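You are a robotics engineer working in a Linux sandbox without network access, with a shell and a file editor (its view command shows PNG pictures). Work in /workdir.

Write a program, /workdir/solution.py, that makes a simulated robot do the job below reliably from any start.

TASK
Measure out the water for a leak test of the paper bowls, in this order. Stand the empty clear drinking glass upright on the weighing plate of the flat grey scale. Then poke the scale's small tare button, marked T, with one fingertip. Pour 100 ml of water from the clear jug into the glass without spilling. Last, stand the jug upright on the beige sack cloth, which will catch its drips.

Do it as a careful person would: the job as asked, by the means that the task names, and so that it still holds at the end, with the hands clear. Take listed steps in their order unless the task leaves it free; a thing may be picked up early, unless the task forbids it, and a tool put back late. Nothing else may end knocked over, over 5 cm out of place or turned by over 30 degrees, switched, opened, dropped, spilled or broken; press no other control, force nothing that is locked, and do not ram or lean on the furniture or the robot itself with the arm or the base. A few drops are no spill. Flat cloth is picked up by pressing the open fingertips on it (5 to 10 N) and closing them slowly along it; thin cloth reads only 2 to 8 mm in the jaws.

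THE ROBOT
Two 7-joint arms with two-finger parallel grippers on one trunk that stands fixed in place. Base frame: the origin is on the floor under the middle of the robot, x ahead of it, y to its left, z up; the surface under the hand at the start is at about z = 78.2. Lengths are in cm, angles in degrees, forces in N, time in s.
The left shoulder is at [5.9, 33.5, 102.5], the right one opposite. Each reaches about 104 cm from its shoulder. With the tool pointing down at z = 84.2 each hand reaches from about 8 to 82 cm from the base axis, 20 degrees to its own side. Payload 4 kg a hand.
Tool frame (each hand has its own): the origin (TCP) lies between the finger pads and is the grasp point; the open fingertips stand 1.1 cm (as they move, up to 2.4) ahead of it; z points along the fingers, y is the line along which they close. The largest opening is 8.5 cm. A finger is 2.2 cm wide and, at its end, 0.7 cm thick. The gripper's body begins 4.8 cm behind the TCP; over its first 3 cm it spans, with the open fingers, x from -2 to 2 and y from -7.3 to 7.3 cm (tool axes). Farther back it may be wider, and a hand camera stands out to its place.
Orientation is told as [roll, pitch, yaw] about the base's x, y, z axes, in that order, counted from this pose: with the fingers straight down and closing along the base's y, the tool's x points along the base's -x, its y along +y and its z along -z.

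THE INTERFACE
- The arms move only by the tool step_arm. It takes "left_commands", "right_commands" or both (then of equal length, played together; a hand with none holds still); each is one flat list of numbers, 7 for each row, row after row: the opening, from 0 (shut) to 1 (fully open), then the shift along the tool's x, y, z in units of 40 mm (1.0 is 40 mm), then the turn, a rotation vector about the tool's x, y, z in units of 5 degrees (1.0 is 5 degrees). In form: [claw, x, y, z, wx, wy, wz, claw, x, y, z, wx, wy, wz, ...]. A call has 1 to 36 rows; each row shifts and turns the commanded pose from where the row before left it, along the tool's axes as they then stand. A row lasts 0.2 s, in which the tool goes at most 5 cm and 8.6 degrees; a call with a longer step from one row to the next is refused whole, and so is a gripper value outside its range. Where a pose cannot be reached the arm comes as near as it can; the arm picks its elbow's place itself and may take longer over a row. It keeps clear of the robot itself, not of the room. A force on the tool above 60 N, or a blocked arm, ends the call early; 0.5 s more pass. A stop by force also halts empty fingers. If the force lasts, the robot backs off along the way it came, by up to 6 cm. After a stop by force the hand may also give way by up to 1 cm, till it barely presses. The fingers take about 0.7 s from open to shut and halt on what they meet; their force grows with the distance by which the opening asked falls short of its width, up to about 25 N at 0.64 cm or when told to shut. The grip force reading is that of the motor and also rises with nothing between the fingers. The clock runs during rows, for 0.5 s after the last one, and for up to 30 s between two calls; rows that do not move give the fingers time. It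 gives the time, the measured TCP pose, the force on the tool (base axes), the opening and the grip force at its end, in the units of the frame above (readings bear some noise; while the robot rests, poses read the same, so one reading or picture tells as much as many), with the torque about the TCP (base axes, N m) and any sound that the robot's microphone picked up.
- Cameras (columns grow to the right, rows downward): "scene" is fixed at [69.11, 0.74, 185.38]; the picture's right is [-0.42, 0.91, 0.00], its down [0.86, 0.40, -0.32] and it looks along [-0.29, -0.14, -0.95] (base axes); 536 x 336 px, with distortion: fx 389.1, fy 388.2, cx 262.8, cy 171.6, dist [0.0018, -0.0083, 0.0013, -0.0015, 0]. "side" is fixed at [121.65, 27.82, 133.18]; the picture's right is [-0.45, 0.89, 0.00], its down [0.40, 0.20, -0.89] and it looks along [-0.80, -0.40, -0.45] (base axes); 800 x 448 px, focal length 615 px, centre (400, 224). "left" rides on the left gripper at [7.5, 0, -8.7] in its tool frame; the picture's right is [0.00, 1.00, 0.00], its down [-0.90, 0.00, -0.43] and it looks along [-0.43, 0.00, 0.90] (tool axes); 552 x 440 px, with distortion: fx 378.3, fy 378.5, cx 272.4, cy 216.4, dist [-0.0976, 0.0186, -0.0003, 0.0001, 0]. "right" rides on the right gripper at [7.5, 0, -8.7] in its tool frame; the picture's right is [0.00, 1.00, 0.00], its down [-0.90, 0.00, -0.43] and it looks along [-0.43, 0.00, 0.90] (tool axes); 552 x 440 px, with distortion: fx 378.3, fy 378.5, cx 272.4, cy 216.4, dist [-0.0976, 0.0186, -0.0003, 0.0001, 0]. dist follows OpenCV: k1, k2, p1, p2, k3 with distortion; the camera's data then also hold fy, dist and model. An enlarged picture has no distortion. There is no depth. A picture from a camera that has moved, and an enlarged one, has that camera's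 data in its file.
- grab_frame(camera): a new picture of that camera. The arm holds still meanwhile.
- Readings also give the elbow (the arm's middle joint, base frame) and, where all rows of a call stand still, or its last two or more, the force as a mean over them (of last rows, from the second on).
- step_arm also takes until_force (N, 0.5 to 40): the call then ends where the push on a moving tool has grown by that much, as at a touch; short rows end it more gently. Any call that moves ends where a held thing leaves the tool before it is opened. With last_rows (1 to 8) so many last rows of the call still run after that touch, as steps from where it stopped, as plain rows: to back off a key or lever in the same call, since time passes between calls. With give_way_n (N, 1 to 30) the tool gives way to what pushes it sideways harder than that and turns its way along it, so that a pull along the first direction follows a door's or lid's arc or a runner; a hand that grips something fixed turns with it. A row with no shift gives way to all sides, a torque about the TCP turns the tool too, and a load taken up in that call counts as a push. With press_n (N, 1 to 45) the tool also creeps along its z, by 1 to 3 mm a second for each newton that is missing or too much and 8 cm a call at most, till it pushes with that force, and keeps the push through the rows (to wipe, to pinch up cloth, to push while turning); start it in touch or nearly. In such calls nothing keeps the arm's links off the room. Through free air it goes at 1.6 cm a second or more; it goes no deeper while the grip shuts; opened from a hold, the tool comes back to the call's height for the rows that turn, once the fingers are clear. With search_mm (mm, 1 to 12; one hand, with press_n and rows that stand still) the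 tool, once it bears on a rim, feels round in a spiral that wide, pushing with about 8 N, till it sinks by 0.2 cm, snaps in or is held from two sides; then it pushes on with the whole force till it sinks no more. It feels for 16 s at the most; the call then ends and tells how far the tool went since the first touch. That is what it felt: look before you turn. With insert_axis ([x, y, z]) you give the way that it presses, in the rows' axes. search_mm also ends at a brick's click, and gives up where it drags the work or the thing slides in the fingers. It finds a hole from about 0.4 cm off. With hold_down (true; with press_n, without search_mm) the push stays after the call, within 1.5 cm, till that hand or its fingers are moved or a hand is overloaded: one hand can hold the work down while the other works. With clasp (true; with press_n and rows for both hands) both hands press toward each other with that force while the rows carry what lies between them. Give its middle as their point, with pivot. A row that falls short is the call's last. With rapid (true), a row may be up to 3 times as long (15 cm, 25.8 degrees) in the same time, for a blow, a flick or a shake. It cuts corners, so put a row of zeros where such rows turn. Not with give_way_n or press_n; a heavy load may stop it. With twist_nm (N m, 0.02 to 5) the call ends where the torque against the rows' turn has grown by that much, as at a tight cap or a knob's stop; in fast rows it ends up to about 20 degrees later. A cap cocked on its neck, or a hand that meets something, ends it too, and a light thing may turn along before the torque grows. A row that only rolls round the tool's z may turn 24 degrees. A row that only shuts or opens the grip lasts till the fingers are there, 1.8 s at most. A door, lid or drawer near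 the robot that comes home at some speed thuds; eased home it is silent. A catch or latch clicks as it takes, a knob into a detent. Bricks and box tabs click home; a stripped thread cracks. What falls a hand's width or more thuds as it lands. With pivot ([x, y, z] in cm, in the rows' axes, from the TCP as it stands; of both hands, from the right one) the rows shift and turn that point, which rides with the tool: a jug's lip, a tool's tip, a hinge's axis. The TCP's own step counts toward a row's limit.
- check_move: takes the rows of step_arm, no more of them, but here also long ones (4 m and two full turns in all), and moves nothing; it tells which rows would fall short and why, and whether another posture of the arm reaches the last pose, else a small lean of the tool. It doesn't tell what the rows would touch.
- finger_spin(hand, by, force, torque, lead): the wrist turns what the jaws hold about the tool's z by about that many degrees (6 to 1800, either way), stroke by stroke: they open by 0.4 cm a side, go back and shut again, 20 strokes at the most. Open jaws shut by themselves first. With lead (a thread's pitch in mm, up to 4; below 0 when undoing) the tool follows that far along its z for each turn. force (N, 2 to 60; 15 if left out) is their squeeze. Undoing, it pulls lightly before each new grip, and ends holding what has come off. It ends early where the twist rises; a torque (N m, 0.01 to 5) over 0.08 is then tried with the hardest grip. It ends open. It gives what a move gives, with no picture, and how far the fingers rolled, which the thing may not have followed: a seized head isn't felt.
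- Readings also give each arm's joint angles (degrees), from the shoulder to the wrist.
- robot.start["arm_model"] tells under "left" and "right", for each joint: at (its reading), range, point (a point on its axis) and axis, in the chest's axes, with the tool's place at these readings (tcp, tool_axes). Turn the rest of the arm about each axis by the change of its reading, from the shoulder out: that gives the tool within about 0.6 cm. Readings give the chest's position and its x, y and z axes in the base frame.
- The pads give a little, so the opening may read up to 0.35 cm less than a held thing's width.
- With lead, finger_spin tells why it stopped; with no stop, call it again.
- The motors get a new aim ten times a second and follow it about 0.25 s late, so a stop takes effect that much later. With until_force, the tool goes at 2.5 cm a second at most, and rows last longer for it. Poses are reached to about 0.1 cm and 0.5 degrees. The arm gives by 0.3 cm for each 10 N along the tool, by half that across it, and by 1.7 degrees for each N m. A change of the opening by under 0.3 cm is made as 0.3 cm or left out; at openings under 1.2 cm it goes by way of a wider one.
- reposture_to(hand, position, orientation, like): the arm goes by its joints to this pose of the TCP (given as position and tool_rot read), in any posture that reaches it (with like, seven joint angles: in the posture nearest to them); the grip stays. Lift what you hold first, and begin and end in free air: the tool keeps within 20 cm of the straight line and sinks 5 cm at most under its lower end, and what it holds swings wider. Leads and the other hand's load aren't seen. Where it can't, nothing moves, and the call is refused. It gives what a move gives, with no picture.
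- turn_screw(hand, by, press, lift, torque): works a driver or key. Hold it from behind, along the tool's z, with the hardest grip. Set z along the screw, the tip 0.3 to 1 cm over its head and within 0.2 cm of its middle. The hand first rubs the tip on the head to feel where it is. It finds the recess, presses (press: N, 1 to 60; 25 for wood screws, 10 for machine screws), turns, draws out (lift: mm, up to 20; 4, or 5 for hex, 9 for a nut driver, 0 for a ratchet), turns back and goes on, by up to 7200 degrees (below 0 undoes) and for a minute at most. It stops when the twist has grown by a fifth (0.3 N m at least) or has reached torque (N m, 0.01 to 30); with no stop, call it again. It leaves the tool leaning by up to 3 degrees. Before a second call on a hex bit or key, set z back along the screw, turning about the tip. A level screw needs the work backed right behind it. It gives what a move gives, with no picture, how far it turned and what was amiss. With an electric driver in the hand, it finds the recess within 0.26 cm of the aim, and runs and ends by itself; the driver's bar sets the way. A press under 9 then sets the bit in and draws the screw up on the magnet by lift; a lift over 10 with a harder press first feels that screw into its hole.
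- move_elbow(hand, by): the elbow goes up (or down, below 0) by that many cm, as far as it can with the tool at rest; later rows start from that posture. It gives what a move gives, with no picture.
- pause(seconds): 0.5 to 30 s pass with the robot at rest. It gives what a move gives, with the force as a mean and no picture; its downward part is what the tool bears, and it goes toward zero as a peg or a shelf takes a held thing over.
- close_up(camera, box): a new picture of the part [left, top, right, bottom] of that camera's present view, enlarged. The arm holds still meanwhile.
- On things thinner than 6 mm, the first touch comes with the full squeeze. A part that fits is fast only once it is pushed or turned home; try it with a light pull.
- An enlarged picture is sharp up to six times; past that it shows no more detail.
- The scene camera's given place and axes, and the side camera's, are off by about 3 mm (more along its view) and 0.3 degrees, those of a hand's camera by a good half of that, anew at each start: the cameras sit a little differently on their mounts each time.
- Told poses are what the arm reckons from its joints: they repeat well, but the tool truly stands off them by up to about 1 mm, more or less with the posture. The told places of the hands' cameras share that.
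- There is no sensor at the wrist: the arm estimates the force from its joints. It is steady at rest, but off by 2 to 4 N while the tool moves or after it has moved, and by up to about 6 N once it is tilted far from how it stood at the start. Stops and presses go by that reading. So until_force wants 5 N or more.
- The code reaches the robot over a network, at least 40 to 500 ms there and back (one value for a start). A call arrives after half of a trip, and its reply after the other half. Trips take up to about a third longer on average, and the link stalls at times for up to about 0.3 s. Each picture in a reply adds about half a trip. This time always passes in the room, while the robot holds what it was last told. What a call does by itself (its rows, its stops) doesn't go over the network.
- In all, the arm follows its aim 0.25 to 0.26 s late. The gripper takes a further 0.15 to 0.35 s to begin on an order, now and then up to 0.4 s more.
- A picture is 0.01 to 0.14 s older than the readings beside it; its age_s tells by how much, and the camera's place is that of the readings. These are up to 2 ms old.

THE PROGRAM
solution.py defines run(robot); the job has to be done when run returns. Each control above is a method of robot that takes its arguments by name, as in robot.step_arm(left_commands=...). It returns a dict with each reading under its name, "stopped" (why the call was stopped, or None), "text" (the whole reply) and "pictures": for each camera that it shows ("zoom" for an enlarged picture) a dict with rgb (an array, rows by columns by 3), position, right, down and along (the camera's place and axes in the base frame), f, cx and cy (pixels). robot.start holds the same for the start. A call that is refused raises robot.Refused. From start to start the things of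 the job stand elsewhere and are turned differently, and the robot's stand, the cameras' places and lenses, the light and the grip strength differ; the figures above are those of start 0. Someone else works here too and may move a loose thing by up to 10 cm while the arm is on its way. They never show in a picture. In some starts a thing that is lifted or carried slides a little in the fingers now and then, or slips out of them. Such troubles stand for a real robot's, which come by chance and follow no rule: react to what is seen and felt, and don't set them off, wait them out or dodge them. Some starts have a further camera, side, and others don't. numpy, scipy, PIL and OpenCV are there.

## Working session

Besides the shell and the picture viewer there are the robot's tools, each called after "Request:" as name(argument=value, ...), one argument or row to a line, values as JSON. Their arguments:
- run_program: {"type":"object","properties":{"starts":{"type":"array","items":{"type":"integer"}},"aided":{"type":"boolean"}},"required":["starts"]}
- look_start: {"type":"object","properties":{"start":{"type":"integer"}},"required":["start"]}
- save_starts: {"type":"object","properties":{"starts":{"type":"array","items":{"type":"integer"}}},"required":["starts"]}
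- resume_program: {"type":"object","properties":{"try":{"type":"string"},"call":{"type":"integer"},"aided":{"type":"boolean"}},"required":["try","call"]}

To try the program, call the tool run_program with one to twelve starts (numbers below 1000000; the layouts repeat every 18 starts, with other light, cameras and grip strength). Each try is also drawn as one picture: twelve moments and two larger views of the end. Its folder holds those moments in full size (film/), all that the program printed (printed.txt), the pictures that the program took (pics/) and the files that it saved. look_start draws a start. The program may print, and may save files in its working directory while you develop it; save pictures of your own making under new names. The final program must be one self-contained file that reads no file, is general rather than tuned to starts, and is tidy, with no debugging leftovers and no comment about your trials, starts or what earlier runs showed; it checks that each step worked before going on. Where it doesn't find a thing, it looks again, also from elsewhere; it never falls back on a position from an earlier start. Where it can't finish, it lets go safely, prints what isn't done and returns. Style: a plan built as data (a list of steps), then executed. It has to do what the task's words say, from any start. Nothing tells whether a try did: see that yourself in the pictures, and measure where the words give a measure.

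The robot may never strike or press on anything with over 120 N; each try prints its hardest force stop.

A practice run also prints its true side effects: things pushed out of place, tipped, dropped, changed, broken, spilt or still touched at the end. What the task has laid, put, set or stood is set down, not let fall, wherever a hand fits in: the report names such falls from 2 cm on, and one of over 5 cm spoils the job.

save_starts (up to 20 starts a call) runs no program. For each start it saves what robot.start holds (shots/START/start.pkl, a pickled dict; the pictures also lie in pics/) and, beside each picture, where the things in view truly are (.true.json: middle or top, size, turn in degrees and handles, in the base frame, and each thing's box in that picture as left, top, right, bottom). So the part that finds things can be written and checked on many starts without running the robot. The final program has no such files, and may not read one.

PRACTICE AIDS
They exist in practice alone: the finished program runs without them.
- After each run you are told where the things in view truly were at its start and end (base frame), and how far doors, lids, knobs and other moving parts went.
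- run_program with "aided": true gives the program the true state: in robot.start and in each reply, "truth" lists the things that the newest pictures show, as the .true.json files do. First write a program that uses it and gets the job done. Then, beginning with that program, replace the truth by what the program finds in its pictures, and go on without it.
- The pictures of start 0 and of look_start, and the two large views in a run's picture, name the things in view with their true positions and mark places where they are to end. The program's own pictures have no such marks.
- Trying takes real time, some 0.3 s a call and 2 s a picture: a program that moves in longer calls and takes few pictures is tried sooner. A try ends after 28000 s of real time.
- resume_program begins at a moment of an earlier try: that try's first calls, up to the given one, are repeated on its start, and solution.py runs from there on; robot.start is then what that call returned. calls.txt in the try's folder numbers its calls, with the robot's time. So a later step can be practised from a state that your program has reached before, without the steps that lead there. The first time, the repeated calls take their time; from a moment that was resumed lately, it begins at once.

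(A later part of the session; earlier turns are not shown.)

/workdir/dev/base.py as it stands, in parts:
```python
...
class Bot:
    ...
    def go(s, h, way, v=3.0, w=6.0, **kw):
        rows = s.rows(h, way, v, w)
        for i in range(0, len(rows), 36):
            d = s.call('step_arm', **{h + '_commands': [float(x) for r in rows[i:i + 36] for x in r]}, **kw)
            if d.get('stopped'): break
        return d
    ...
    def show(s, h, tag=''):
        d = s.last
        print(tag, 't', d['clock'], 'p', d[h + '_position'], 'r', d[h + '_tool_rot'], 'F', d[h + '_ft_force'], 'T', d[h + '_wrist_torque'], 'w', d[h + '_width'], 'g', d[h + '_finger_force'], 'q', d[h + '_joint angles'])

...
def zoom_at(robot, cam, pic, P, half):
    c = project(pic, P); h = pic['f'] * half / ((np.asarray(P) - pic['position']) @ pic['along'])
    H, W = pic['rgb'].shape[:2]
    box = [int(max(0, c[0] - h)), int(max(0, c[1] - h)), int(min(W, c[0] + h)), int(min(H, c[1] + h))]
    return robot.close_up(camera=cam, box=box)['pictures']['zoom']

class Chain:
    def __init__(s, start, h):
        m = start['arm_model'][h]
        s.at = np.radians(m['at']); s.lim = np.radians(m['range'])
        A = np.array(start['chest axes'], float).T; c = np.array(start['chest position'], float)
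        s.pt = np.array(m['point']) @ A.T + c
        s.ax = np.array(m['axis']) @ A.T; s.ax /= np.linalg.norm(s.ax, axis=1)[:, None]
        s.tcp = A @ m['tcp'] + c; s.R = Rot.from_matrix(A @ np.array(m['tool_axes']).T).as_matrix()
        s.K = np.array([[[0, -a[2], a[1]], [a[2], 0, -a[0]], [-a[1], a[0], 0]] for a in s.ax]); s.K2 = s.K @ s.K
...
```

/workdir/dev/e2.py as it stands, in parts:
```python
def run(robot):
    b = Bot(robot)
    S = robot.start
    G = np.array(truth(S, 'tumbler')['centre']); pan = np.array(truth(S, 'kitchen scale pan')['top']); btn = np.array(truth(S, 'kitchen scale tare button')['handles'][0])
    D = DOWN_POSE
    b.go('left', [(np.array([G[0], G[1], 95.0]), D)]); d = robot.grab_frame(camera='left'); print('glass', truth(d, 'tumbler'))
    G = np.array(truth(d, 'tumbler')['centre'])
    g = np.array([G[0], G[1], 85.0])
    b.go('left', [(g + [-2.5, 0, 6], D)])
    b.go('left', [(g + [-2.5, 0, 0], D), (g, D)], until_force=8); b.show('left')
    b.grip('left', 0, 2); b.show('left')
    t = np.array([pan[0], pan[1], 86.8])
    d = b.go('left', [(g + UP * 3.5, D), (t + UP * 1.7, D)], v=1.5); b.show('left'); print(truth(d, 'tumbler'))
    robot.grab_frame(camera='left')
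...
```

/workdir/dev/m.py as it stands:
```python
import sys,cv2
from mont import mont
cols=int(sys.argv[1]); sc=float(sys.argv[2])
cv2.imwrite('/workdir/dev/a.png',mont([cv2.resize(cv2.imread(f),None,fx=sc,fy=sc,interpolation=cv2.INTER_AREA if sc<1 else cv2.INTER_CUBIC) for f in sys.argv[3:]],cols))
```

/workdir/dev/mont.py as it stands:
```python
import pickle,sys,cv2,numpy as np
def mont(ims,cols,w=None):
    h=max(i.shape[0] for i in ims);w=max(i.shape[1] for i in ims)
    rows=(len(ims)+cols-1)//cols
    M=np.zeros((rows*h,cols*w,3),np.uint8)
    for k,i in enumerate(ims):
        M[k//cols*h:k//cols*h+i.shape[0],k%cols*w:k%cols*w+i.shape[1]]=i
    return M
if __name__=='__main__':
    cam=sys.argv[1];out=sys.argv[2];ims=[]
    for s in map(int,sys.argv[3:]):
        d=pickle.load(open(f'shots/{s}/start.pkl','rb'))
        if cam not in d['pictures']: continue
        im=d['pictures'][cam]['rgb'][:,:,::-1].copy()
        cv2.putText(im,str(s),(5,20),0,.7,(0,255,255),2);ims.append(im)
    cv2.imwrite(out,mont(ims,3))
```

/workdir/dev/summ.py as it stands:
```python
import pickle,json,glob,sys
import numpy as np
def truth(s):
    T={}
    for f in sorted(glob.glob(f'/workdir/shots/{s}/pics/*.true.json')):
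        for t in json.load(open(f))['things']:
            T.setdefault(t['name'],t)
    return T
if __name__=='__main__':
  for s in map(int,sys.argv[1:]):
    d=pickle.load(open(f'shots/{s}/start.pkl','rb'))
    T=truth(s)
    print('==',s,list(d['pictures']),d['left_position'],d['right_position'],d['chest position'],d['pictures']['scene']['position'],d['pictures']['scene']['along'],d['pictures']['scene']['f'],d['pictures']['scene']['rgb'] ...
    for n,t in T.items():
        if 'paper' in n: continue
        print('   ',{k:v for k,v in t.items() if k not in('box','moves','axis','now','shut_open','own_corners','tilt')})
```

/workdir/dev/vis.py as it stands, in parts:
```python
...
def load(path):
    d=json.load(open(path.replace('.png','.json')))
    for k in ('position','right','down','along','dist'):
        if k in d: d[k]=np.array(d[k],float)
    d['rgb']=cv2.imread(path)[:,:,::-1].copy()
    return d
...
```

```bash
cd /workdir; head -24 runs/009_start3/printed.txt | cut -c1-210; cd runs/009_start3/pics; L=($(ls *.png | grep -v 000_)); echo ${L[@]:0:14}; python3 /workdir/dev/m.py 3 0.8 ${L[0]} ${L[1]} ${L[2]} ${L[4]} ${L[5]} ${L[7]} ${L[8]} ${L[10]} ${L[14]}
```

```text
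glass {'name': 'tumbler', 'centre': [30.0, 43.5, 82.8], 'size': [8.0, 7.8, 9.2], 'yaw': -149.0, 'tilt': 0, 'foot_top_z': [78.2, 87.4]}
 t 9.3 p [29.97, 43.56, 85.0] r [0.0, 0.0, 0.1] F [-0.2, -2.1, -0.1] T [0.25, 0.03, -0.07] w 8.51 g 0.1 q [97.1, -40.6, 97.4, 137.2, 54.8, 52.1, 141.5]
 t 11.5 p [29.94, 43.57, 84.98] r [0.0, 0.0, 0.1] F [-0.5, -2.2, -0.1] T [0.21, -0.06, -0.06] w 7.88 g 29.1 q [97.0, -40.6, 97.4, 137.3, 54.8, 52.1, 141.4]
 t 18.6 p [37.81, 3.76, 88.54] r [-0.4, 0.0, 0.1] F [-0.6, -2.6, -2.5] T [0.31, 0.01, -0.14] w 7.83 g 28.6 q [175.4, -56.8, 96.0, 105.0, 58.7, 76.6, 85.0]
{'name': 'tumbler', 'centre': [37.9, 3.8, 86.3], 'size': [8.0, 7.8, 9.2], 'yaw': -149.0, 'tilt': 0, 'foot_top_z': [81.7, 90.9]}
 t 20.6 p [37.91, 3.61, 88.32] r [-0.5, 0.1, 0.1] F [-1.2, -2.4, -4.5] T [0.34, -0.13, 0.0] w 7.83 g 29.3 q [175.5, -58.6, 94.4, 104.9, 60.2, 78.1, 83.8]
{'name': 'tumbler', 'centre': [38.0, 3.6, 86.1], 'size': [8.0, 7.8, 9.2], 'yaw': -149.0, 'tilt': 0, 'foot_top_z': [81.5, 90.7]}
 t 31.5 p [38.04, 3.34, 88.31] r [-1.0, -0.3, 1.3] F [0.1, -2.3, -0.7] T [0.3, -0.02, -0.19] w 8.51 g 0.0 q [175.4, -59.1, 93.8, 105.1, 61.1, 78.2, 82.0]
clock: 31.5
left_position: [38.04, 3.34, 88.31]
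left_tool_rot: [-1.0, -0.3, 1.3]
left_ft_force: [0.1, -2.3, -0.7]
left_wrist_torque: [0.3, -0.02, -0.1
{'name': 'kitchen scale tare button', 'centre': [27.9, -5.5, 80.1], 'handles': [[27.9, -5.5, 80.3]], 'moves': 'slides', 'axis': [0.0, 0.0, -1.0], 'now': -0.0, 'shut_open': [0.0, 0.2]}
 t 43.1 p [29.09, 19.0, 104.0] r [-2.4, 72.3, 102.3] F [-1.4, 1.0, 2.1] T [0.21, -0.03, 0.11] w 8.51 g 0.1 q [154.5, -106.8, -20.7, 145.1, 52.4, 107.8, -42.9]
   in t 55.0 rot [0 -0 5] tcp in jug [10.1 -1.1 13.5] tilt 0 lip [-11.6 -29.2 19.2] w 4.2 Fz -3.0 [-14 28 38 120 -54 75 130]
   shut t 56.9 rot [0 2 5] tcp in jug [10.0 -1.1 13.5] tilt 0 lip [-11.4 -29.2 19.2] w 1.61 Fz -2.2 [-14 28 38 121 -55 74 131]
   up t 59.9 rot [1 -2 7] tcp in jug [10.0 -1.1 13.6] tilt 1 lip [-12.0 -30.0 23.5] w 1.76 Fz -15.1 [-13 23 39 116 -49 80 122]
   there t 66.1 rot [-1 -2 6] tcp in jug [9.9 -1.1 13.4] tilt 2 lip [10.5 -5.4 23.5] w 1.8 Fz -15.8 [18 35 30 92 -66 64 84]
   20 t 69.6 rot [-2 -2 7] tcp in jug [10.0 -1.1 13.5] tilt 19 lip [7.6 -4.9 21.1] w 1.76 Fz -15.2 [25 24 29 106 -71 44 100]
   40 t 74.2 rot [-1 0 7] tcp in jug [10.0 -1.1 13.5] tilt 38 lip [5.1 -2.9 18.7] w 1.65 Fz -16.1 [36 12 24 122 -107 17 143]
   50 t 77.2 rot [-2 3 6] tcp in jug [10.1 -1.2 13.5] tilt 47 lip [2.9 -1.1 16.3] w 1.52 Fz -15.3 [84 20 72 132 -140 26 171]
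   58 t 80.0 rot [-1 3 6] tcp in jug [10.0 -1.1 13.5] tilt 58 lip [1.2 -1.0 13.4] w 1.52 Fz -15.1 [99 36 90 139 -145 38 171]
   60.0 t 82.8 rot [-1 3 6] tcp in jug [10.0 -1.2 13.5] tilt 60 lip [0.8 -0.5 12.6] w 1.52 Fz -14.8 [102 38 90 141 -151 38 174]
002_left.png 010_left.png 014_left.png 017_left.png 019_left.png 024_zoom.png 026_left.png 029_left.png 039_left.png 041_left.png 044_left.png 046_left.png 049_left.png 051_left.png
```

View /workdir/dev/a.png

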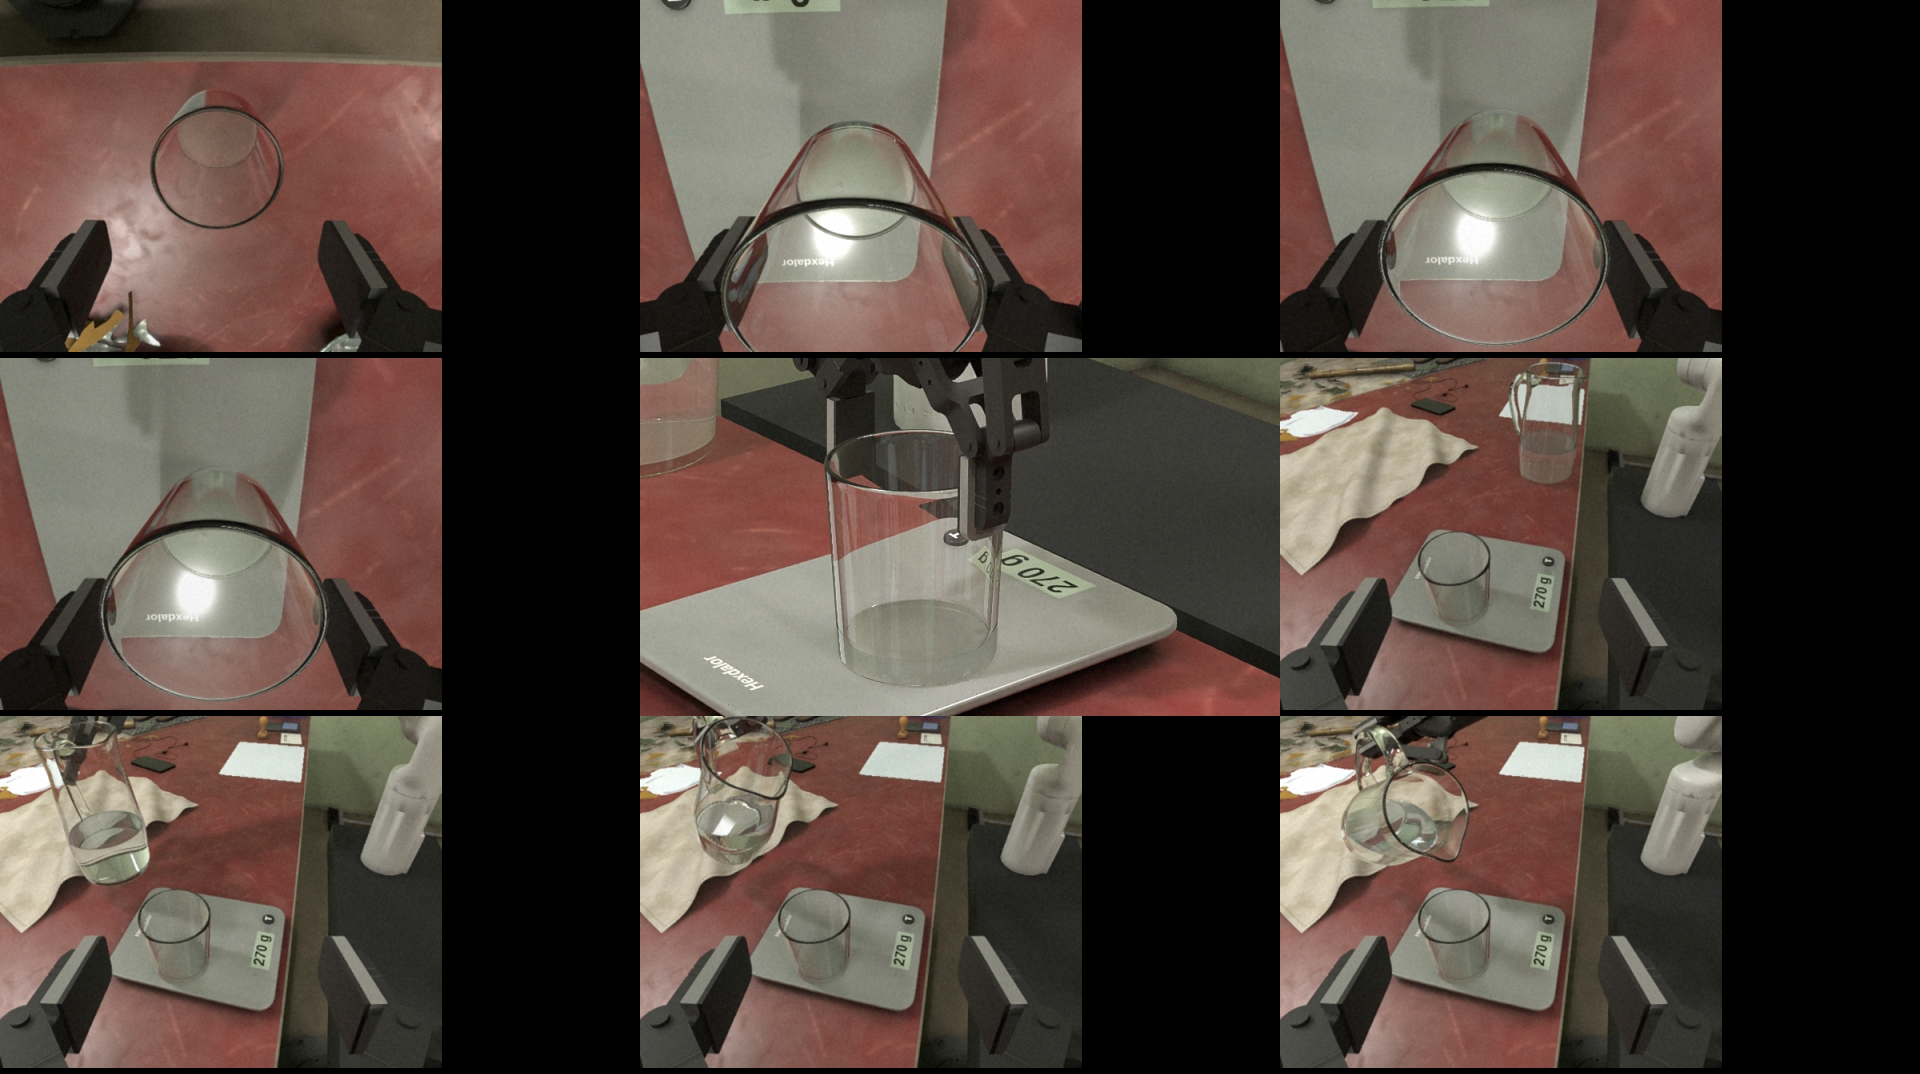

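```bash
cd /workdir; df -h . | tail -1; mkdir -p src; cat > src/10_head.py <<'E'
"""Measure 100 ml of water: glass on the scale, tare, pour from the jug, jug on the cloth.

Lengths are in cm, angles in degrees, forces in N. A pose is a pair (position, rotation matrix).
"""
import math
from collections import namedtuple

import cv2
import numpy as np
from scipy.optimize import least_squares
from scipy.spatial.transform import Rotation

X, Y, UP = np.eye(3)
TABLE = 78.2

# The hand, in its tool frame.
FINGERS_DOWN = np.diag([-1.0, 1.0, -1.0])
CAMERA_AT = np.array([7.5, 0.0, -8.7])
CAMERA_AXES = np.column_stack([[0, 1, 0], [-0.9025, 0, -0.4305], [-0.4305, 0, 0.9025]])
OPEN_FINGERTIP = np.array([0.0, 4.55, 1.1])

# The glass.
GLASS_HEIGHT = 9.2
GLASS_RIM = 3.82
GLASS_GRIP_DEPTH = 2.4

# The scale: origin in the middle of its top, x from the display to the weighing plate.
SCALE_TOP = TABLE + 1.8
SCALE_HALF = np.array([11.0, 8.5])
PLATE_AT = np.array([1.8, 0.0, 0.0])
BUTTON_AT = np.array([-8.6, -5.5, 0.3])

# The jug: origin in the middle of its foot, x toward the handle.
JUG_HEIGHT = 21.0
JUG_RADIUS = 6.0
JUG_LIP = np.array([-6.5, 0.0, 21.0])
JUG_BAR = np.array([10.1, 0.0, 13.5])

TARGET_GRAMS = 100


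class Trouble(Exception):
    """A step did not work; it may be tried again."""


# ---------------------------------------------------------------- geometry

def unit(v):
    v = np.asarray(v, float)
    return v / np.linalg.norm(v)


def turn(axis, degrees):
    return cv2.Rodrigues(unit(axis) * math.radians(degrees))[0]


def turn_vector(rotation):
    return Rotation.from_matrix(rotation).as_rotvec()


def angle_between(a, b):
    return math.degrees(np.linalg.norm(turn_vector(a.T @ b)))


def heading(degrees):
    return np.array([math.cos(math.radians(degrees)), math.sin(math.radians(degrees)), 0.0])


def bearing(v):
    return math.degrees(math.atan2(v[1], v[0]))


def wrap(degrees):
    return (degrees + 180.0) % 360.0 - 180.0


def at_height(point, z):
    return np.array([point[0], point[1], z], float)


def level_distance(a, b):
    return math.hypot(a[0] - b[0], a[1] - b[1])


def compose(outer, inner):
    return outer[0] + outer[1] @ inner[0], outer[1] @ inner[1]


def invert(pose):
    return -pose[1].T @ pose[0], pose[1].T


def place(pose, points):
    return np.asarray(points, float) @ pose[1].T + pose[0]


def shifted(pose, by):
    return pose[0] + by, pose[1]


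def between(start, end, step, angle):
    """Poses from just after start to end, at most step cm and angle degrees apart."""
    spin = turn_vector(start[1].T @ end[1])
    count = max(1, math.ceil(np.linalg.norm(end[0] - start[0]) / step),
                math.ceil(math.degrees(np.linalg.norm(spin)) / angle))
    return [(start[0] + (end[0] - start[0]) * k / count, start[1] @ cv2.Rodrigues(spin * k / count)[0])
            for k in range(1, count + 1)]


def subdivide(start, poses, step, angle):
    fine = []
    for pose in poses:
        fine += between(start, pose, step, angle)
        start = pose
    return fine


def tool_axes(z, x):
    z = unit(z)
    x = unit(x - z * (x @ z))
    return np.column_stack([x, np.cross(z, x), z])


def view_pose(eye, target, down):
    """The tool pose that has the hand's camera at eye, looking at target."""
    along = unit(target - eye)
    down = unit(down - along * (down @ along))
    axes = Rotation.from_matrix(np.column_stack([np.cross(down, along), down, along]) @ CAMERA_AXES.T).as_matrix()
    return eye - axes @ CAMERA_AT, axes


E
cat > src/20_arm.py <<'E'
# ---------------------------------------------------------------- the arms

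class Chain:
    """One arm's kinematics, used to choose postures that keep clear of the joints' limits."""

    ROOM_WEIGHT = np.array([0.5, 1.0, 0.5, 1.5, 0.5, 1.5, 0.5])

    def __init__(self, start, hand):
        model = start["arm_model"][hand]
        chest = np.array(start["chest axes"], float).T
        origin = np.array(start["chest position"], float)
        self.rest = np.radians(model["at"])
        self.low, self.high = np.radians(model["range"]).T
        self.points = np.array(model["point"]) @ chest.T + origin
        self.axes = np.array([unit(chest @ axis) for axis in model["axis"]])
        self.tool = (chest @ model["tcp"] + origin,
                     Rotation.from_matrix(chest @ np.array(model["tool_axes"]).T).as_matrix())
        self.cross = np.array([np.cross(np.eye(3), axis) for axis in self.axes])
        self.cross_squared = self.cross @ self.cross
        self.shoulder = self.points[1]

    def forward(self, joints):
        """The tool's pose, and a point on each joint's axis with that axis."""
        change = (joints - self.rest)[:, None, None]
        turns = np.eye(3) + np.sin(change) * self.cross + (1 - np.cos(change)) * self.cross_squared
        shift, spin = np.zeros(3), np.eye(3)
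        points, axes = np.empty((7, 3)), np.empty((7, 3))
        for k in range(7):
            points[k], axes[k] = spin @ self.points[k] + shift, spin @ self.axes[k]
            spin = spin @ turns[k]
            shift = points[k] - spin @ self.points[k]
        return compose((shift, spin), self.tool), points, axes

    def solve(self, pose, joints, settling=0):
        """Joints near the given ones that reach the pose, or None. Settling rounds raise the elbow."""
        for k in range(settling + 15):
            (position, spin), points, axes = self.forward(joints)
            miss = np.r_[(pose[0] - position) / 30, cv2.Rodrigues(pose[1] @ spin.T)[0].ravel()]
            size = np.linalg.norm(miss)
            if size < 4e-3 and k > max(0, settling):
                return joints
            jacobian = np.vstack([np.cross(axes, position - points).T / 30, axes.T])
            inverse = jacobian.T @ np.linalg.inv(jacobian @ jacobian.T + 1e-3 * np.eye(6))
            wish = np.zeros(7)
            if k <= settling:
                wish = 0.2 * (np.clip(0.5 - (joints - self.low), 0, 1) - np.clip(0.5 - (self.high - joints), 0, 1))
            if k < settling:
                wish[:3] += np.cross(axes[:3], points[3] - points[:3])[:, 2] / 140
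            step = inverse @ (miss * min(1.0, 0.5 / max(size, 1e-9)) - jacobian @ wish) + wish
            joints = np.clip(joints + step, self.low, self.high)
        return None

    def room(self, joints):
        """How far a posture is from the limits and from a low elbow, in weighted degrees."""
        free = np.degrees(np.minimum(joints - self.low, self.high - joints)) * self.ROOM_WEIGHT
        elbow = self.forward(joints)[1][3]
        return min(free.min(), math.degrees(joints[3]) - 15, 2 * (elbow[2] - self.shoulder[2] - 5))

    def postures(self, pose):
        """The distinct elbow-up postures that reach the pose."""
        wrist = pose[0] - 31 * pose[1][:, 2] - self.shoulder
        if not 22 < np.linalg.norm(wrist) < 74:
            return []
        swing = math.atan2(wrist[1], wrist[0]) * self.axes[0][2]
        found = []
        for roll in (-2.0, 0.0, 2.0):
            seeds = [np.array([swing, 0.3, 0.0, 1.7, roll, bend, twist])
                     for bend in (-1.1, 1.1) for twist in (-2.6, -1.3, 0.0, 1.3, 2.6)]
            seeds.sort(key=lambda seed: angle_between(self.forward(seed)[0][1], pose[1]))
            for seed in seeds[:2]:
                joints = self.solve(pose, seed, settling=25)
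                if joints is not None and all(np.abs(joints - other)[4:].max() > 1 for other in found):
                    found.append(joints)
        return found

    def trace(self, joints, poses):
        """The least room met on the way through the poses; very low if one is out of reach."""
        least = self.room(joints)
        for pose in subdivide(self.forward(joints)[0], poses, 4.0, 10.0):
            joints = self.solve(pose, joints)
            if joints is None:
                return -100.0
            least = min(least, self.room(joints))
        return least


class Arm:
    """Moves of one hand, each checked against the readings."""

    def __init__(self, link, hand):
        self.link, self.hand = link, hand
        self.chain = Chain(link.robot.start, hand)
        self.opening = 1.0

    def reading(self, name):
        return self.link.readings[f"{self.hand}_{name}"]

    @property
    def pose(self):
        spin = Rotation.from_euler("xyz", self.reading("tool_rot"), degrees=True).as_matrix()
        return np.array(self.reading("position"), float), spin @ FINGERS_DOWN

    @property
    def joints(self):
        return np.radians(self.reading("joint angles"))

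    @property
    def width(self):
        return self.reading("width")

    def rows(self, poses, start):
        rows = []
        for pose in poses:
            shift, spin = compose(invert(start), pose)
            rows.append([self.opening, *(shift / 4), *(np.degrees(turn_vector(spin)) / 5)])
            start = pose
        return rows

    def send(self, call, rows, **options):
        return self.link.call(call, **{f"{self.hand}_commands": [float(v) for row in rows for v in row]}, **options)

    def follow(self, poses, step=3.5, angle=7.0, start=None, **options):
        """Go through the poses at step cm and angle degrees a row. Tells why it stopped early, if it did."""
        start = start or self.pose
        rows = self.rows(subdivide(start, poses, step, angle), start)
        for first in range(0, len(rows), 36):
            stopped = self.send("step_arm", rows[first:first + 36], **options)["stopped"]
            if stopped:
                return stopped
        return None

    def miss(self, pose):
        """How far the tool is from a pose; four degrees count as one cm."""
        return max(np.linalg.norm(self.pose[0] - pose[0]), angle_between(self.pose[1], pose[1]) / 4)

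    def go(self, poses, step=3.5, angle=7.0, within=0.4, **options):
        """Like follow, but the last pose has to be reached."""
        stopped = self.follow(poses, step, angle, **options)
        for _ in range(2):
            if not stopped and within < self.miss(poses[-1]) < 3.0:
                stopped = self.follow(poses[-1:], step, angle, **options)
        if stopped or self.miss(poses[-1]) > max(2 * within, 0.5):
            raise Trouble(f"the {self.hand} hand did not get there: {stopped or 'out of reach'}")

    def can_follow(self, poses):
        """Whether the robot itself finds all of these poses in reach from where it is."""
        try:
            reply = self.send("check_move", self.rows(poses, self.pose))
        except self.link.robot.Refused:
            return False
        return "every row is in reach" in reply["text"]

    def rise(self, height):
        if self.pose[0][2] < height - 0.5:
            self.follow([(at_height(self.pose[0], height), self.pose[1])])

    def swing(self, pose, joints):
        """Go through free air to a pose, in the given posture. Tells whether it got there."""
        if np.abs(joints - self.joints)[3:].max() < 0.6 and self.chain.trace(self.joints, [pose]) > 10:
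            self.follow([pose])
        else:
            angles = Rotation.from_matrix(pose[1] @ FINGERS_DOWN).as_euler("xyz", degrees=True)
            try:
                self.link.call("reposture_to", hand=self.hand, position=pose[0].tolist(),
                               orientation=angles.tolist(), like=np.degrees(joints).tolist())
            except self.link.robot.Refused:
                if self.can_follow([pose]):
                    self.follow([pose])
        return self.miss(pose) < 1.5

    def ranked(self, ways, enough=20.0):
        """The ways (lists of poses) that the arm can take, best first, each as (index, starting posture).

        Room beyond enough counts for little, and earlier ways and nearer postures are preferred.
        """
        found = []
        for index, way in enumerate(ways):
            for joints in self.chain.postures(way[0]):
                room = self.chain.trace(joints, way[1:])
                if room > 2:
                    travel = np.abs(joints - self.joints).max()
                    found.append((min(room, enough) + 0.05 * room - 0.5 * index - travel, index, joints))
        return [item[1:] for item in sorted(found, key=lambda item: -item[0])]

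    def begin(self, ways):
        """Swing to the start of the best of these ways and tell its index."""
        for index, joints in self.ranked(ways)[:6]:
            way = ways[index]
            if self.swing(way[0], joints) and (len(way) == 1 or self.can_follow(way[1:])):
                return index
        raise Trouble(f"the {self.hand} arm finds no way")

    def grip(self, opening):
        self.opening = opening
        self.send("step_arm", [[opening, 0, 0, 0, 0, 0, 0]] * 3)
        return self.width


class Link:
    """The robot's controls, with the newest readings kept."""

    def __init__(self, robot):
        self.robot = robot
        self.readings = robot.start

    def call(self, name, **arguments):
        reply = getattr(self.robot, name)(**arguments)
        if "left_position" in reply:
            self.readings = reply
        return reply

    def picture(self, camera):
        return View(self.call("grab_frame", camera=camera)["pictures"][camera], camera)

    def close_up(self, view, points):
        """An enlarged picture of the part of a view that shows the points; None if they lie outside it."""
        pixels = view.project(points)
        low = np.maximum(pixels.min(axis=0), 0).astype(int)
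        high = np.minimum(pixels.max(axis=0) + 1, view.size).astype(int)
        if (high - low).min() < 12:
            return None
        reply = self.call("close_up", camera=view.camera, box=[*low.tolist(), *high.tolist()])
        return View(reply["pictures"]["zoom"], view.camera)


E
cat > src/30_view.py <<'E'
# ---------------------------------------------------------------- pictures

class View:
    """A picture with its camera's geometry."""

    def __init__(self, picture, camera):
        self.camera = camera
        self.rgb = np.ascontiguousarray(picture["rgb"])
        self.size = np.array(self.rgb.shape[1::-1])
        self.eye = np.array(picture["position"], float)
        self.axes = np.array([picture["right"], picture["down"], picture["along"]], float)
        self.focal = np.array([picture["f"], picture.get("fy", picture["f"])], float)
        self.centre = np.array([picture["cx"], picture["cy"]], float)
        self.distortion = np.array(picture.get("dist", np.zeros(5)), float)

    def project(self, points):
        local = (np.asarray(points, float) - self.eye) @ self.axes.T
        depth = np.maximum(local[..., 2], 1e-3)
        x, y = np.clip(local[..., 0] / depth, -3, 3), np.clip(local[..., 1] / depth, -3, 3)
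        k1, k2, p1, p2, k3 = self.distortion
        r2 = np.minimum(x * x + y * y, 2.0)
        radial = 1 + r2 * (k1 + r2 * (k2 + r2 * k3))
        bent = np.stack([x * radial + 2 * p1 * x * y + p2 * (r2 + 2 * x * x),
                         y * radial + p1 * (r2 + 2 * y * y) + 2 * p2 * x * y], axis=-1)
        return bent * self.focal + self.centre


E
cat > src/50_plans.py <<'E'
# ---------------------------------------------------------------- ways for the jug

CARRY_HEIGHT = 4.5
POUR_YAW = -30.0


def jug_axes(yaw, tilt=0.0):
    """The jug's axes with its handle toward yaw, tipped over its spout by tilt."""
    return turn(UP, yaw) @ turn(Y, -tilt)


def handle_grip(side, slant, camera):
    """The tool's pose in the jug's frame: one finger through the loop, the other outside the bar.

    The hand comes from one side, slanting down. It leans away from the jug by as much as the
    jug's weight turns the bar in the jaws, so that the jug hangs upright.
    """
    along = np.array([0.0, side * math.cos(math.radians(slant)), -math.sin(math.radians(slant))])
    return JUG_BAR, turn(Y, 15) @ turn(UP, -5 * side) @ tool_axes(along, camera * UP)


def way_to_handle(jug, grip):
    """Tool poses from high over the jug, down beside the handle and sideways into its loop."""
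    side = math.copysign(1.0, grip[1][1, 2])
    offsets = ([3.0, -12 * side, 17.0], [1.0, -8 * side, 4.0], [0.5, -5 * side, 1.0], [0.0, 0.0, 0.0])
    return [compose(jug, shifted(grip, np.array(offset))) for offset in offsets]


def carry_way(start, start_yaw, spot, end, end_yaw):
    """Upright jug poses from start to end; the jug is turned over the spot between them."""
    count = math.ceil(abs(end_yaw - start_yaw) / 30)
    height = TABLE + CARRY_HEIGHT
    poses = [(at_height(start, height), jug_axes(start_yaw))]
    if count > 2:
        poses += [(at_height(spot, height), jug_axes(yaw)) for yaw in np.linspace(start_yaw, end_yaw, count + 1)]
    return poses + [(at_height(end, height), jug_axes(end_yaw))]


def pouring_pose(mouth, yaw, tilt):
    """The jug's pose at a tilt: the more it tips, the nearer its lip comes to the glass's mouth."""
    back = np.interp(tilt, [0, 25, 45, 56, 70, 85], [13.0, 9.0, 3.5, 1.4, 1.2, 1.4])
    over = np.interp(tilt, [0, 25, 45, 56, 70, 85], [14.5, 12.0, 7.0, 4.0, 2.6, 2.2])
    axes = jug_axes(yaw, tilt)
    return mouth + heading(yaw) * back + UP * over - axes @ JUG_LIP, axes


E
cat > dev/sweep.py <<'E'
import sys,pickle,time
exec(''.join(open(f'/workdir/src/{n}.py').read() for n in ('10_head','20_arm','30_view','50_plans')))
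from summ import truth as tr
d=pickle.load(open(f'/workdir/shots/0/start.pkl','rb')); ch=Chain(d,'right')
np.set_printoptions(precision=0,suppress=True,linewidth=200)
for py in (-60,-45,-30,-15,0):
  for mouth in ([38.3,0],[38.3,10],[48.3,0],[48.3,10]):
    mouth=at_height(mouth,89.2)
    g=handle_grip(1,50,-1)
    way=[compose(pouring_pose(mouth,py,t),g) for t in range(0,90,5)]
    Q=[q for q in ch.postures(way[0]) if q[5]>0]
    if not Q: print(py,mouth[:2],'none'); continue
    q=Q[0]; qs=[q]
    for p in subdivide(way[0],way[1:],2,3):
        q=ch.solve(p,q)
        if q is None: break
        qs.append(q)
    qs=np.degrees(qs)
    print(py,mouth[:2],'ok' if q is not None else 'FAIL','room %.0f'%min(ch.room(np.radians(a)) for a in qs),'min|j6| %.0f'%np.abs(qs[:,5]).min(),qs[0],qs[-1],'maxstep %.0f'%np.abs(np.diff(qs,axis=0)).max())
E
cd dev; time python3 sweep.py
```

```text
/dev/vda        252G  1.5G   80G   2% /
-60 [38.  0.] FAIL room 4 min|j6| 7 [ -7.  16.   5. 122. -69.  36. -93.] [  31.    2.   19.  128.    5.    7. -168.] maxstep 28
-60 [38. 10.] ok room -3 min|j6| 10 [  10.   16.    5.  123.  -76.   25. -100.] [ 121.   84.  108.  105.  -28.   43. -158.] maxstep 13
-60 [48.  0.] ok room 12 min|j6| 4 [  -4.   27.    7.  104.  -63.   39. -104.] [ 110.   72.   98.  117.  -27.   15. -151.] maxstep 9
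-60 [48. 10.] ok room 2 min|j6| 13 [  10.   26.    8.  105.  -65.   31. -112.] [ 108.   81.  102.   99.  -29.   35. -157.] maxstep 7
-45 [38.  0.] ok room 15 min|j6| 0 [ -2.  27.   6. 104. -60.  47. -96.] [ 126.   58.   95.  134.  -56.   -6. -114.] maxstep 19
-45 [38. 10.] ok room 12 min|j6| 4 [  11.   27.    7.  104.  -63.   39. -104.] [ 125.   72.   98.  117.  -27.   16. -151.] maxstep 9
-45 [48.  0.] ok room 29 min|j6| 0 [  -1.   38.    7.   84.  -55.   53. -107.] [ 96.  35.  58. 125. -65. -36. -92.] maxstep 7
-45 [48. 10.] ok room 14 min|j6| 3 [  10.   38.    8.   84.  -56.   46. -114.] [ 109.   67.   91.  110.  -29.    7. -147.] maxstep 6
-30 [38.  0.] ok room 10 min|j6| 1 [  2.  37.   6.  85. -53.  59. -99.] [ 24.  26. -49. 138. -61. -82. -76.] maxstep 18
-30 [38. 10.] ok room 30 min|j6| 0 [  14.   38.    7.   84.  -55.   53. -107.] [112.  36.  60. 125. -65. -34. -93.] maxstep 7
-30 [48.  0.] ok room 25 min|j6| 3 [   2.   50.    7.   59.  -49.   68. -110.] [ 21.  26. -32. 129. -46. -65. -76.] maxstep 8
-30 [48. 10.] ok room 29 min|j6| 1 [  11.   51.    8.   57.  -50.   63. -117.] [ 85.  34.  42. 117. -53. -37. -93.] maxstep 4
-15 [38.  0.] FAIL room 2 min|j6| 9 [   8.   47.    6.   64.  -49.   72. -102.] [  55.   13.   26.  132. -172.   28.   47.] maxstep 23
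-15 [38. 10.] ok room 25 min|j6| 2 [  17.   50.    7.   59.  -49.   68. -110.] [ 37.  26. -31. 128. -46. -65. -76.] maxstep 8
-15 [48.  0.] FAIL room 0 min|j6| 9 [   6.   67.   11.   22.  -51.   88. -117.] [  63.   24.   40.  130. -175.   46.   53.] maxstep 28
-15 [48. 10.] none
0 [38.  0.] ok room 3 min|j6| 19 [  13.   60.    7.   37.  -47.   87. -105.] [  39.   16.    7.  142. -170.   56.   67.] maxstep 14
0 [38. 10.] FAIL room 0 min|j6| 9 [  21.   67.   11.   21.  -51.   89. -118.] [  79.   25.   41.  130. -175.   46.   53.] maxstep 29
0 [48.  0.] none
0 [48. 10.] none
real	0m1.736s
user	0m1.462s
sys	0m0.148s
```

```bash
cd /workdir; cat > dev/build.sh <<'E'
#!/bin/bash
# build.sh [extra dev files]: parts + extras -> solution.py
cd /workdir; cat src/*.py "$@" > solution.py; python3 -m py_compile solution.py
E
chmod +x dev/build.sh
cat > dev/e3.py <<'E'
def swivel(ch, q, pose, deg):
    for k in range(int(abs(deg) / 3)):
        (p, R), P, Z = ch.forward(q)
        J = np.vstack([np.cross(Z, p - P).T / 30, Z.T]); n = np.linalg.svd(J)[2][-1]
        v = (np.cross(Z[:3], P[3] - P[:3]).T @ n[:3]); ax = unit(P[5] - P[1]); r = np.cross(ax, P[3] - P[1])
        rate = v @ r / (r @ r)
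        q2 = ch.solve(pose, q + n * math.radians(3) * np.sign(deg) / rate)
        if q2 is None: break
        q = q2
    return q
def run(robot):
    L = Link(robot); A = Arm(L, 'right'); B = Arm(L, 'left'); ch = A.chain
    out = open('log.txt', 'w')
    B.go([(np.array([35, 45, 115.]), FINGERS_DOWN @ turn(UP, -40))])
    A.rise(118)
    g = handle_grip(1, 50, -1)
    for py, sw in ((-30, 0), (-30, 35), (-30, 60), (-45, 35)):
        for mouth in ([38.3, 0], [38.3, 10], [48.3, 0], [48.3, 10]):
            mouth = at_height(mouth, 89.2)
            way = [compose(pouring_pose(mouth, py, t), g) for t in range(0, 90, 5)]
            top = shifted(way[0], UP * 12)
            Q = [q for q in ch.postures(top) if q[5] > 0]
            if not Q: print(py, sw, mouth, 'none', file=out); continue
            q = swivel(ch, Q[0], top, sw)
            angles = Rotation.from_matrix(top[1] @ FINGERS_DOWN).as_euler("xyz", degrees=True)
            try: L.call("reposture_to", hand='right', position=top[0].tolist(), orientation=angles.tolist(), like=np.degrees(q).tolist())
            except robot.Refused as e: print('refused', e, file=out); continue
            print('==', py, sw, mouth[:2], 'like', np.degrees(q).round(), 'got', np.degrees(A.joints).round(), file=out)
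            A.follow([way[0]])
            print('  ', A.send('check_move', A.rows(way[1:], A.pose))['text'][:200], file=out)
            for k in (0, 4, 8, 12, 17):
                t0 = L.readings['clock']
                if k: A.follow(way[prev + 1:k + 1], 2, 2.5)
                prev = k
                print('   %2d dt %.1f miss %.1f' % (k * 5, L.readings['clock'] - t0, A.miss(way[k])), np.degrees(A.joints).round(), np.round(A.reading('elbow')), file=out)
            A.follow(way[::-1][1:] + [top])
            print('   back', A.miss(top).round(1), np.degrees(A.joints).round(), file=out)
    out.close()
E
dev/build.sh dev/e3.py
```

```text
(no output)
```

Request:
run_program(
  starts=[14],
)

```text
start 14: the program crashed; ended at 35 s after 10 calls; force stops 0; side effects: none; picture: runs/010_start14/film.png
truly, at the start (base frame, cm): tumbler middle [33.9, 28.7, 82.8], turned 33.0 degrees; kitchen scale pan top [43.3, 5.0, 80.0], turned -90.0 degrees; kitchen scale tare button middle [32.9, -0.5, 80.1], slid to -0.0 (shut 0.0, open 0.2); water jug middle [41.0, -40.6, 88.7], turned 163.0 degrees; sack cloth middle [80.7, -20.9, 79.0], its own corners [[69.3, 10.0, 78.3], [54.2, -34.8, 78.5], [91.3, -52.5, 79.4], [107.5, -4.9, 78.8]], 94% lying open; kitchen scale middle [41.5, 5.0, 79.1], turned -90.0 degrees; paper offcut middle [61.3, 26.8, 78.7], turned -89.0 degrees; paper offcut middle [60.2, 32.3, 78.5], turned -90.0 degrees; paper offcut middle [64.6, 24.4, 78.5], turned -86.0 degrees; long paper trimming middle [63.6, 31.0, 79.2], its own corners [[56.8, 36.6, 79.0], [60.0, 32.0, 79.6], [71.0, 26.0, 78.5], [57.9, 37.5, 78.9]], 100% lying open; paper offcut middle [65.1, 28.7, 78.7], turned -90.0 degrees; paper offcut middle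 [62.4, 33.0, 78.7], turned -90.0 degrees; paper offcut middle [63.4, 32.4, 78.9], turned -89.0 degrees; paper offcut middle [62.0, 36.6, 80.9], turned -99.0 degrees; paper offcut middle [70.4, 31.3, 80.6], turned -90.0 degrees; paper offcut middle [61.6, 37.9, 78.4], turned -90.0 degrees
truly, at the end (base frame, cm): tumbler middle [33.9, 28.7, 82.8], turned 33.0 degrees; kitchen scale pan top [43.3, 5.0, 80.0], turned -90.0 degrees; kitchen scale tare button middle [32.9, -0.5, 80.1], slid to -0.0 (shut 0.0, open 0.2); water jug middle [41.0, -40.6, 88.7], turned 163.0 degrees; sack cloth middle [80.7, -20.9, 79.0], its own corners [[69.3, 10.0, 78.3], [54.2, -34.8, 78.5], [91.3, -52.5, 79.4], [107.5, -4.9, 78.8]], 94% lying open; kitchen scale middle [41.5, 5.0, 79.1], turned -90.0 degrees; paper offcut middle [62.0, 36.6, 80.9], turned -99.0 degrees; foil paper bowl middle [89.1, 8.6, 79.9], turned -80.0 degrees
truly, parts that move: kitchen scale tare button slides from 0 (shut) to 2 (open) mm: -0 at the start, -0 to -0 on the way, -0 at the end
Traceback (most recent call last):
  File "solution.py", line 466, in run
    print('   back', A.miss(top).round(1), np.degrees(A.joints).round(), file=out)
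                     ^^^^^^^^^^^^^^^^^
AttributeError: 'float' object has no attribute 'round'
```

```bash
cd /workdir; cat runs/010_start14/log.txt | tr -d '.' | tr -s ' ' | grep -v '^ 20 \|back' | cut -c1-150
```

```text
== -30 0 [383 0 ] like [ 2 30 6 73 -45 71 -114] got [ 3 30 7 73 -46 72 -114]
 every row is in reach
 0 dt 00 miss 01 [ 1 37 4 85 -52 58 -100] [ 31 -33 136]
 40 dt 27 miss 01 [ 8 14 -12 117 -67 6 -70] [ 16 -32 143]
 60 dt 26 miss 01 [ -2 16 -48 131 -55 -37 -80] [ 17 -34 143]
 85 dt 30 miss 01 [ 26 24 -45 139 -60 -80 -78] [ 21 -26 141]
```

```bash
cd /workdir; sed -i "s/A.miss(top).round(1)/round(A.miss(top), 1)/" dev/e3.py; dev/build.sh dev/e3.py
```

```text
(no output)
```

Request:
run_program(
  starts=[14],
  aided=true,
)

```text
start 14: the program ran to its end; ended at 349 s after 130 calls; force stops 0; side effects: none; picture: runs/011_start14/film.png
truly, at the start (base frame, cm): tumbler middle [33.9, 28.7, 82.8], turned 33.0 degrees; kitchen scale pan top [43.3, 5.0, 80.0], turned -90.0 degrees; kitchen scale tare button middle [32.9, -0.5, 80.1], slid to -0.0 (shut 0.0, open 0.2); water jug middle [41.0, -40.6, 88.7], turned 163.0 degrees; sack cloth middle [80.7, -20.9, 79.0], its own corners [[69.3, 10.0, 78.3], [54.2, -34.8, 78.5], [91.3, -52.5, 79.4], [107.5, -4.9, 78.8]], 94% lying open; kitchen scale middle [41.5, 5.0, 79.1], turned -90.0 degrees; paper offcut middle [61.3, 26.8, 78.7], turned -89.0 degrees; paper offcut middle [60.2, 32.3, 78.5], turned -90.0 degrees; paper offcut middle [64.6, 24.4, 78.5], turned -86.0 degrees; long paper trimming middle [63.6, 31.0, 79.2], its own corners [[56.8, 36.6, 79.0], [60.0, 32.0, 79.6], [71.0, 26.0, 78.5], [57.9, 37.5, 78.9]], 100% lying open; paper offcut middle [65.1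, 28.7, 78.7], turned -90.0 degrees; paper offcut middle [62.4, 33.0, 78.7], turned -90.0 degrees; paper offcut middle [63.4, 32.4, 78.9], turned -89.0 degrees; paper offcut middle [62.0, 36.6, 80.9], turned -99.0 degrees; paper offcut middle [70.4, 31.3, 80.6], turned -90.0 degrees; paper offcut middle [61.6, 37.9, 78.4], turned -90.0 degrees
truly, at the end (base frame, cm): tumbler middle [33.9, 28.7, 82.8], turned 33.0 degrees; kitchen scale pan top [43.3, 5.0, 80.0], turned -90.0 degrees; kitchen scale tare button middle [32.9, -0.5, 80.1], slid to -0.0 (shut 0.0, open 0.2); water jug middle [41.0, -40.6, 88.7], turned 163.0 degrees; sack cloth middle [80.7, -20.9, 79.0], its own corners [[69.3, 10.0, 78.3], [54.2, -34.8, 78.5], [91.3, -52.5, 79.4], [107.5, -4.9, 78.8]], 94% lying open; foil paper bowl middle [89.1, 8.6, 79.9], turned -80.0 degrees; kitchen scale middle [41.5, 5.0, 79.1], turned -90.0 degrees; paper offcut middle [62.0, 36.6, 80.9], turned -99.0 degrees
truly, parts that move: kitchen scale tare button slides from 0 (shut) to 2 (open) mm: -0 at the start, -0 to -0 on the way, -0 at the end
```

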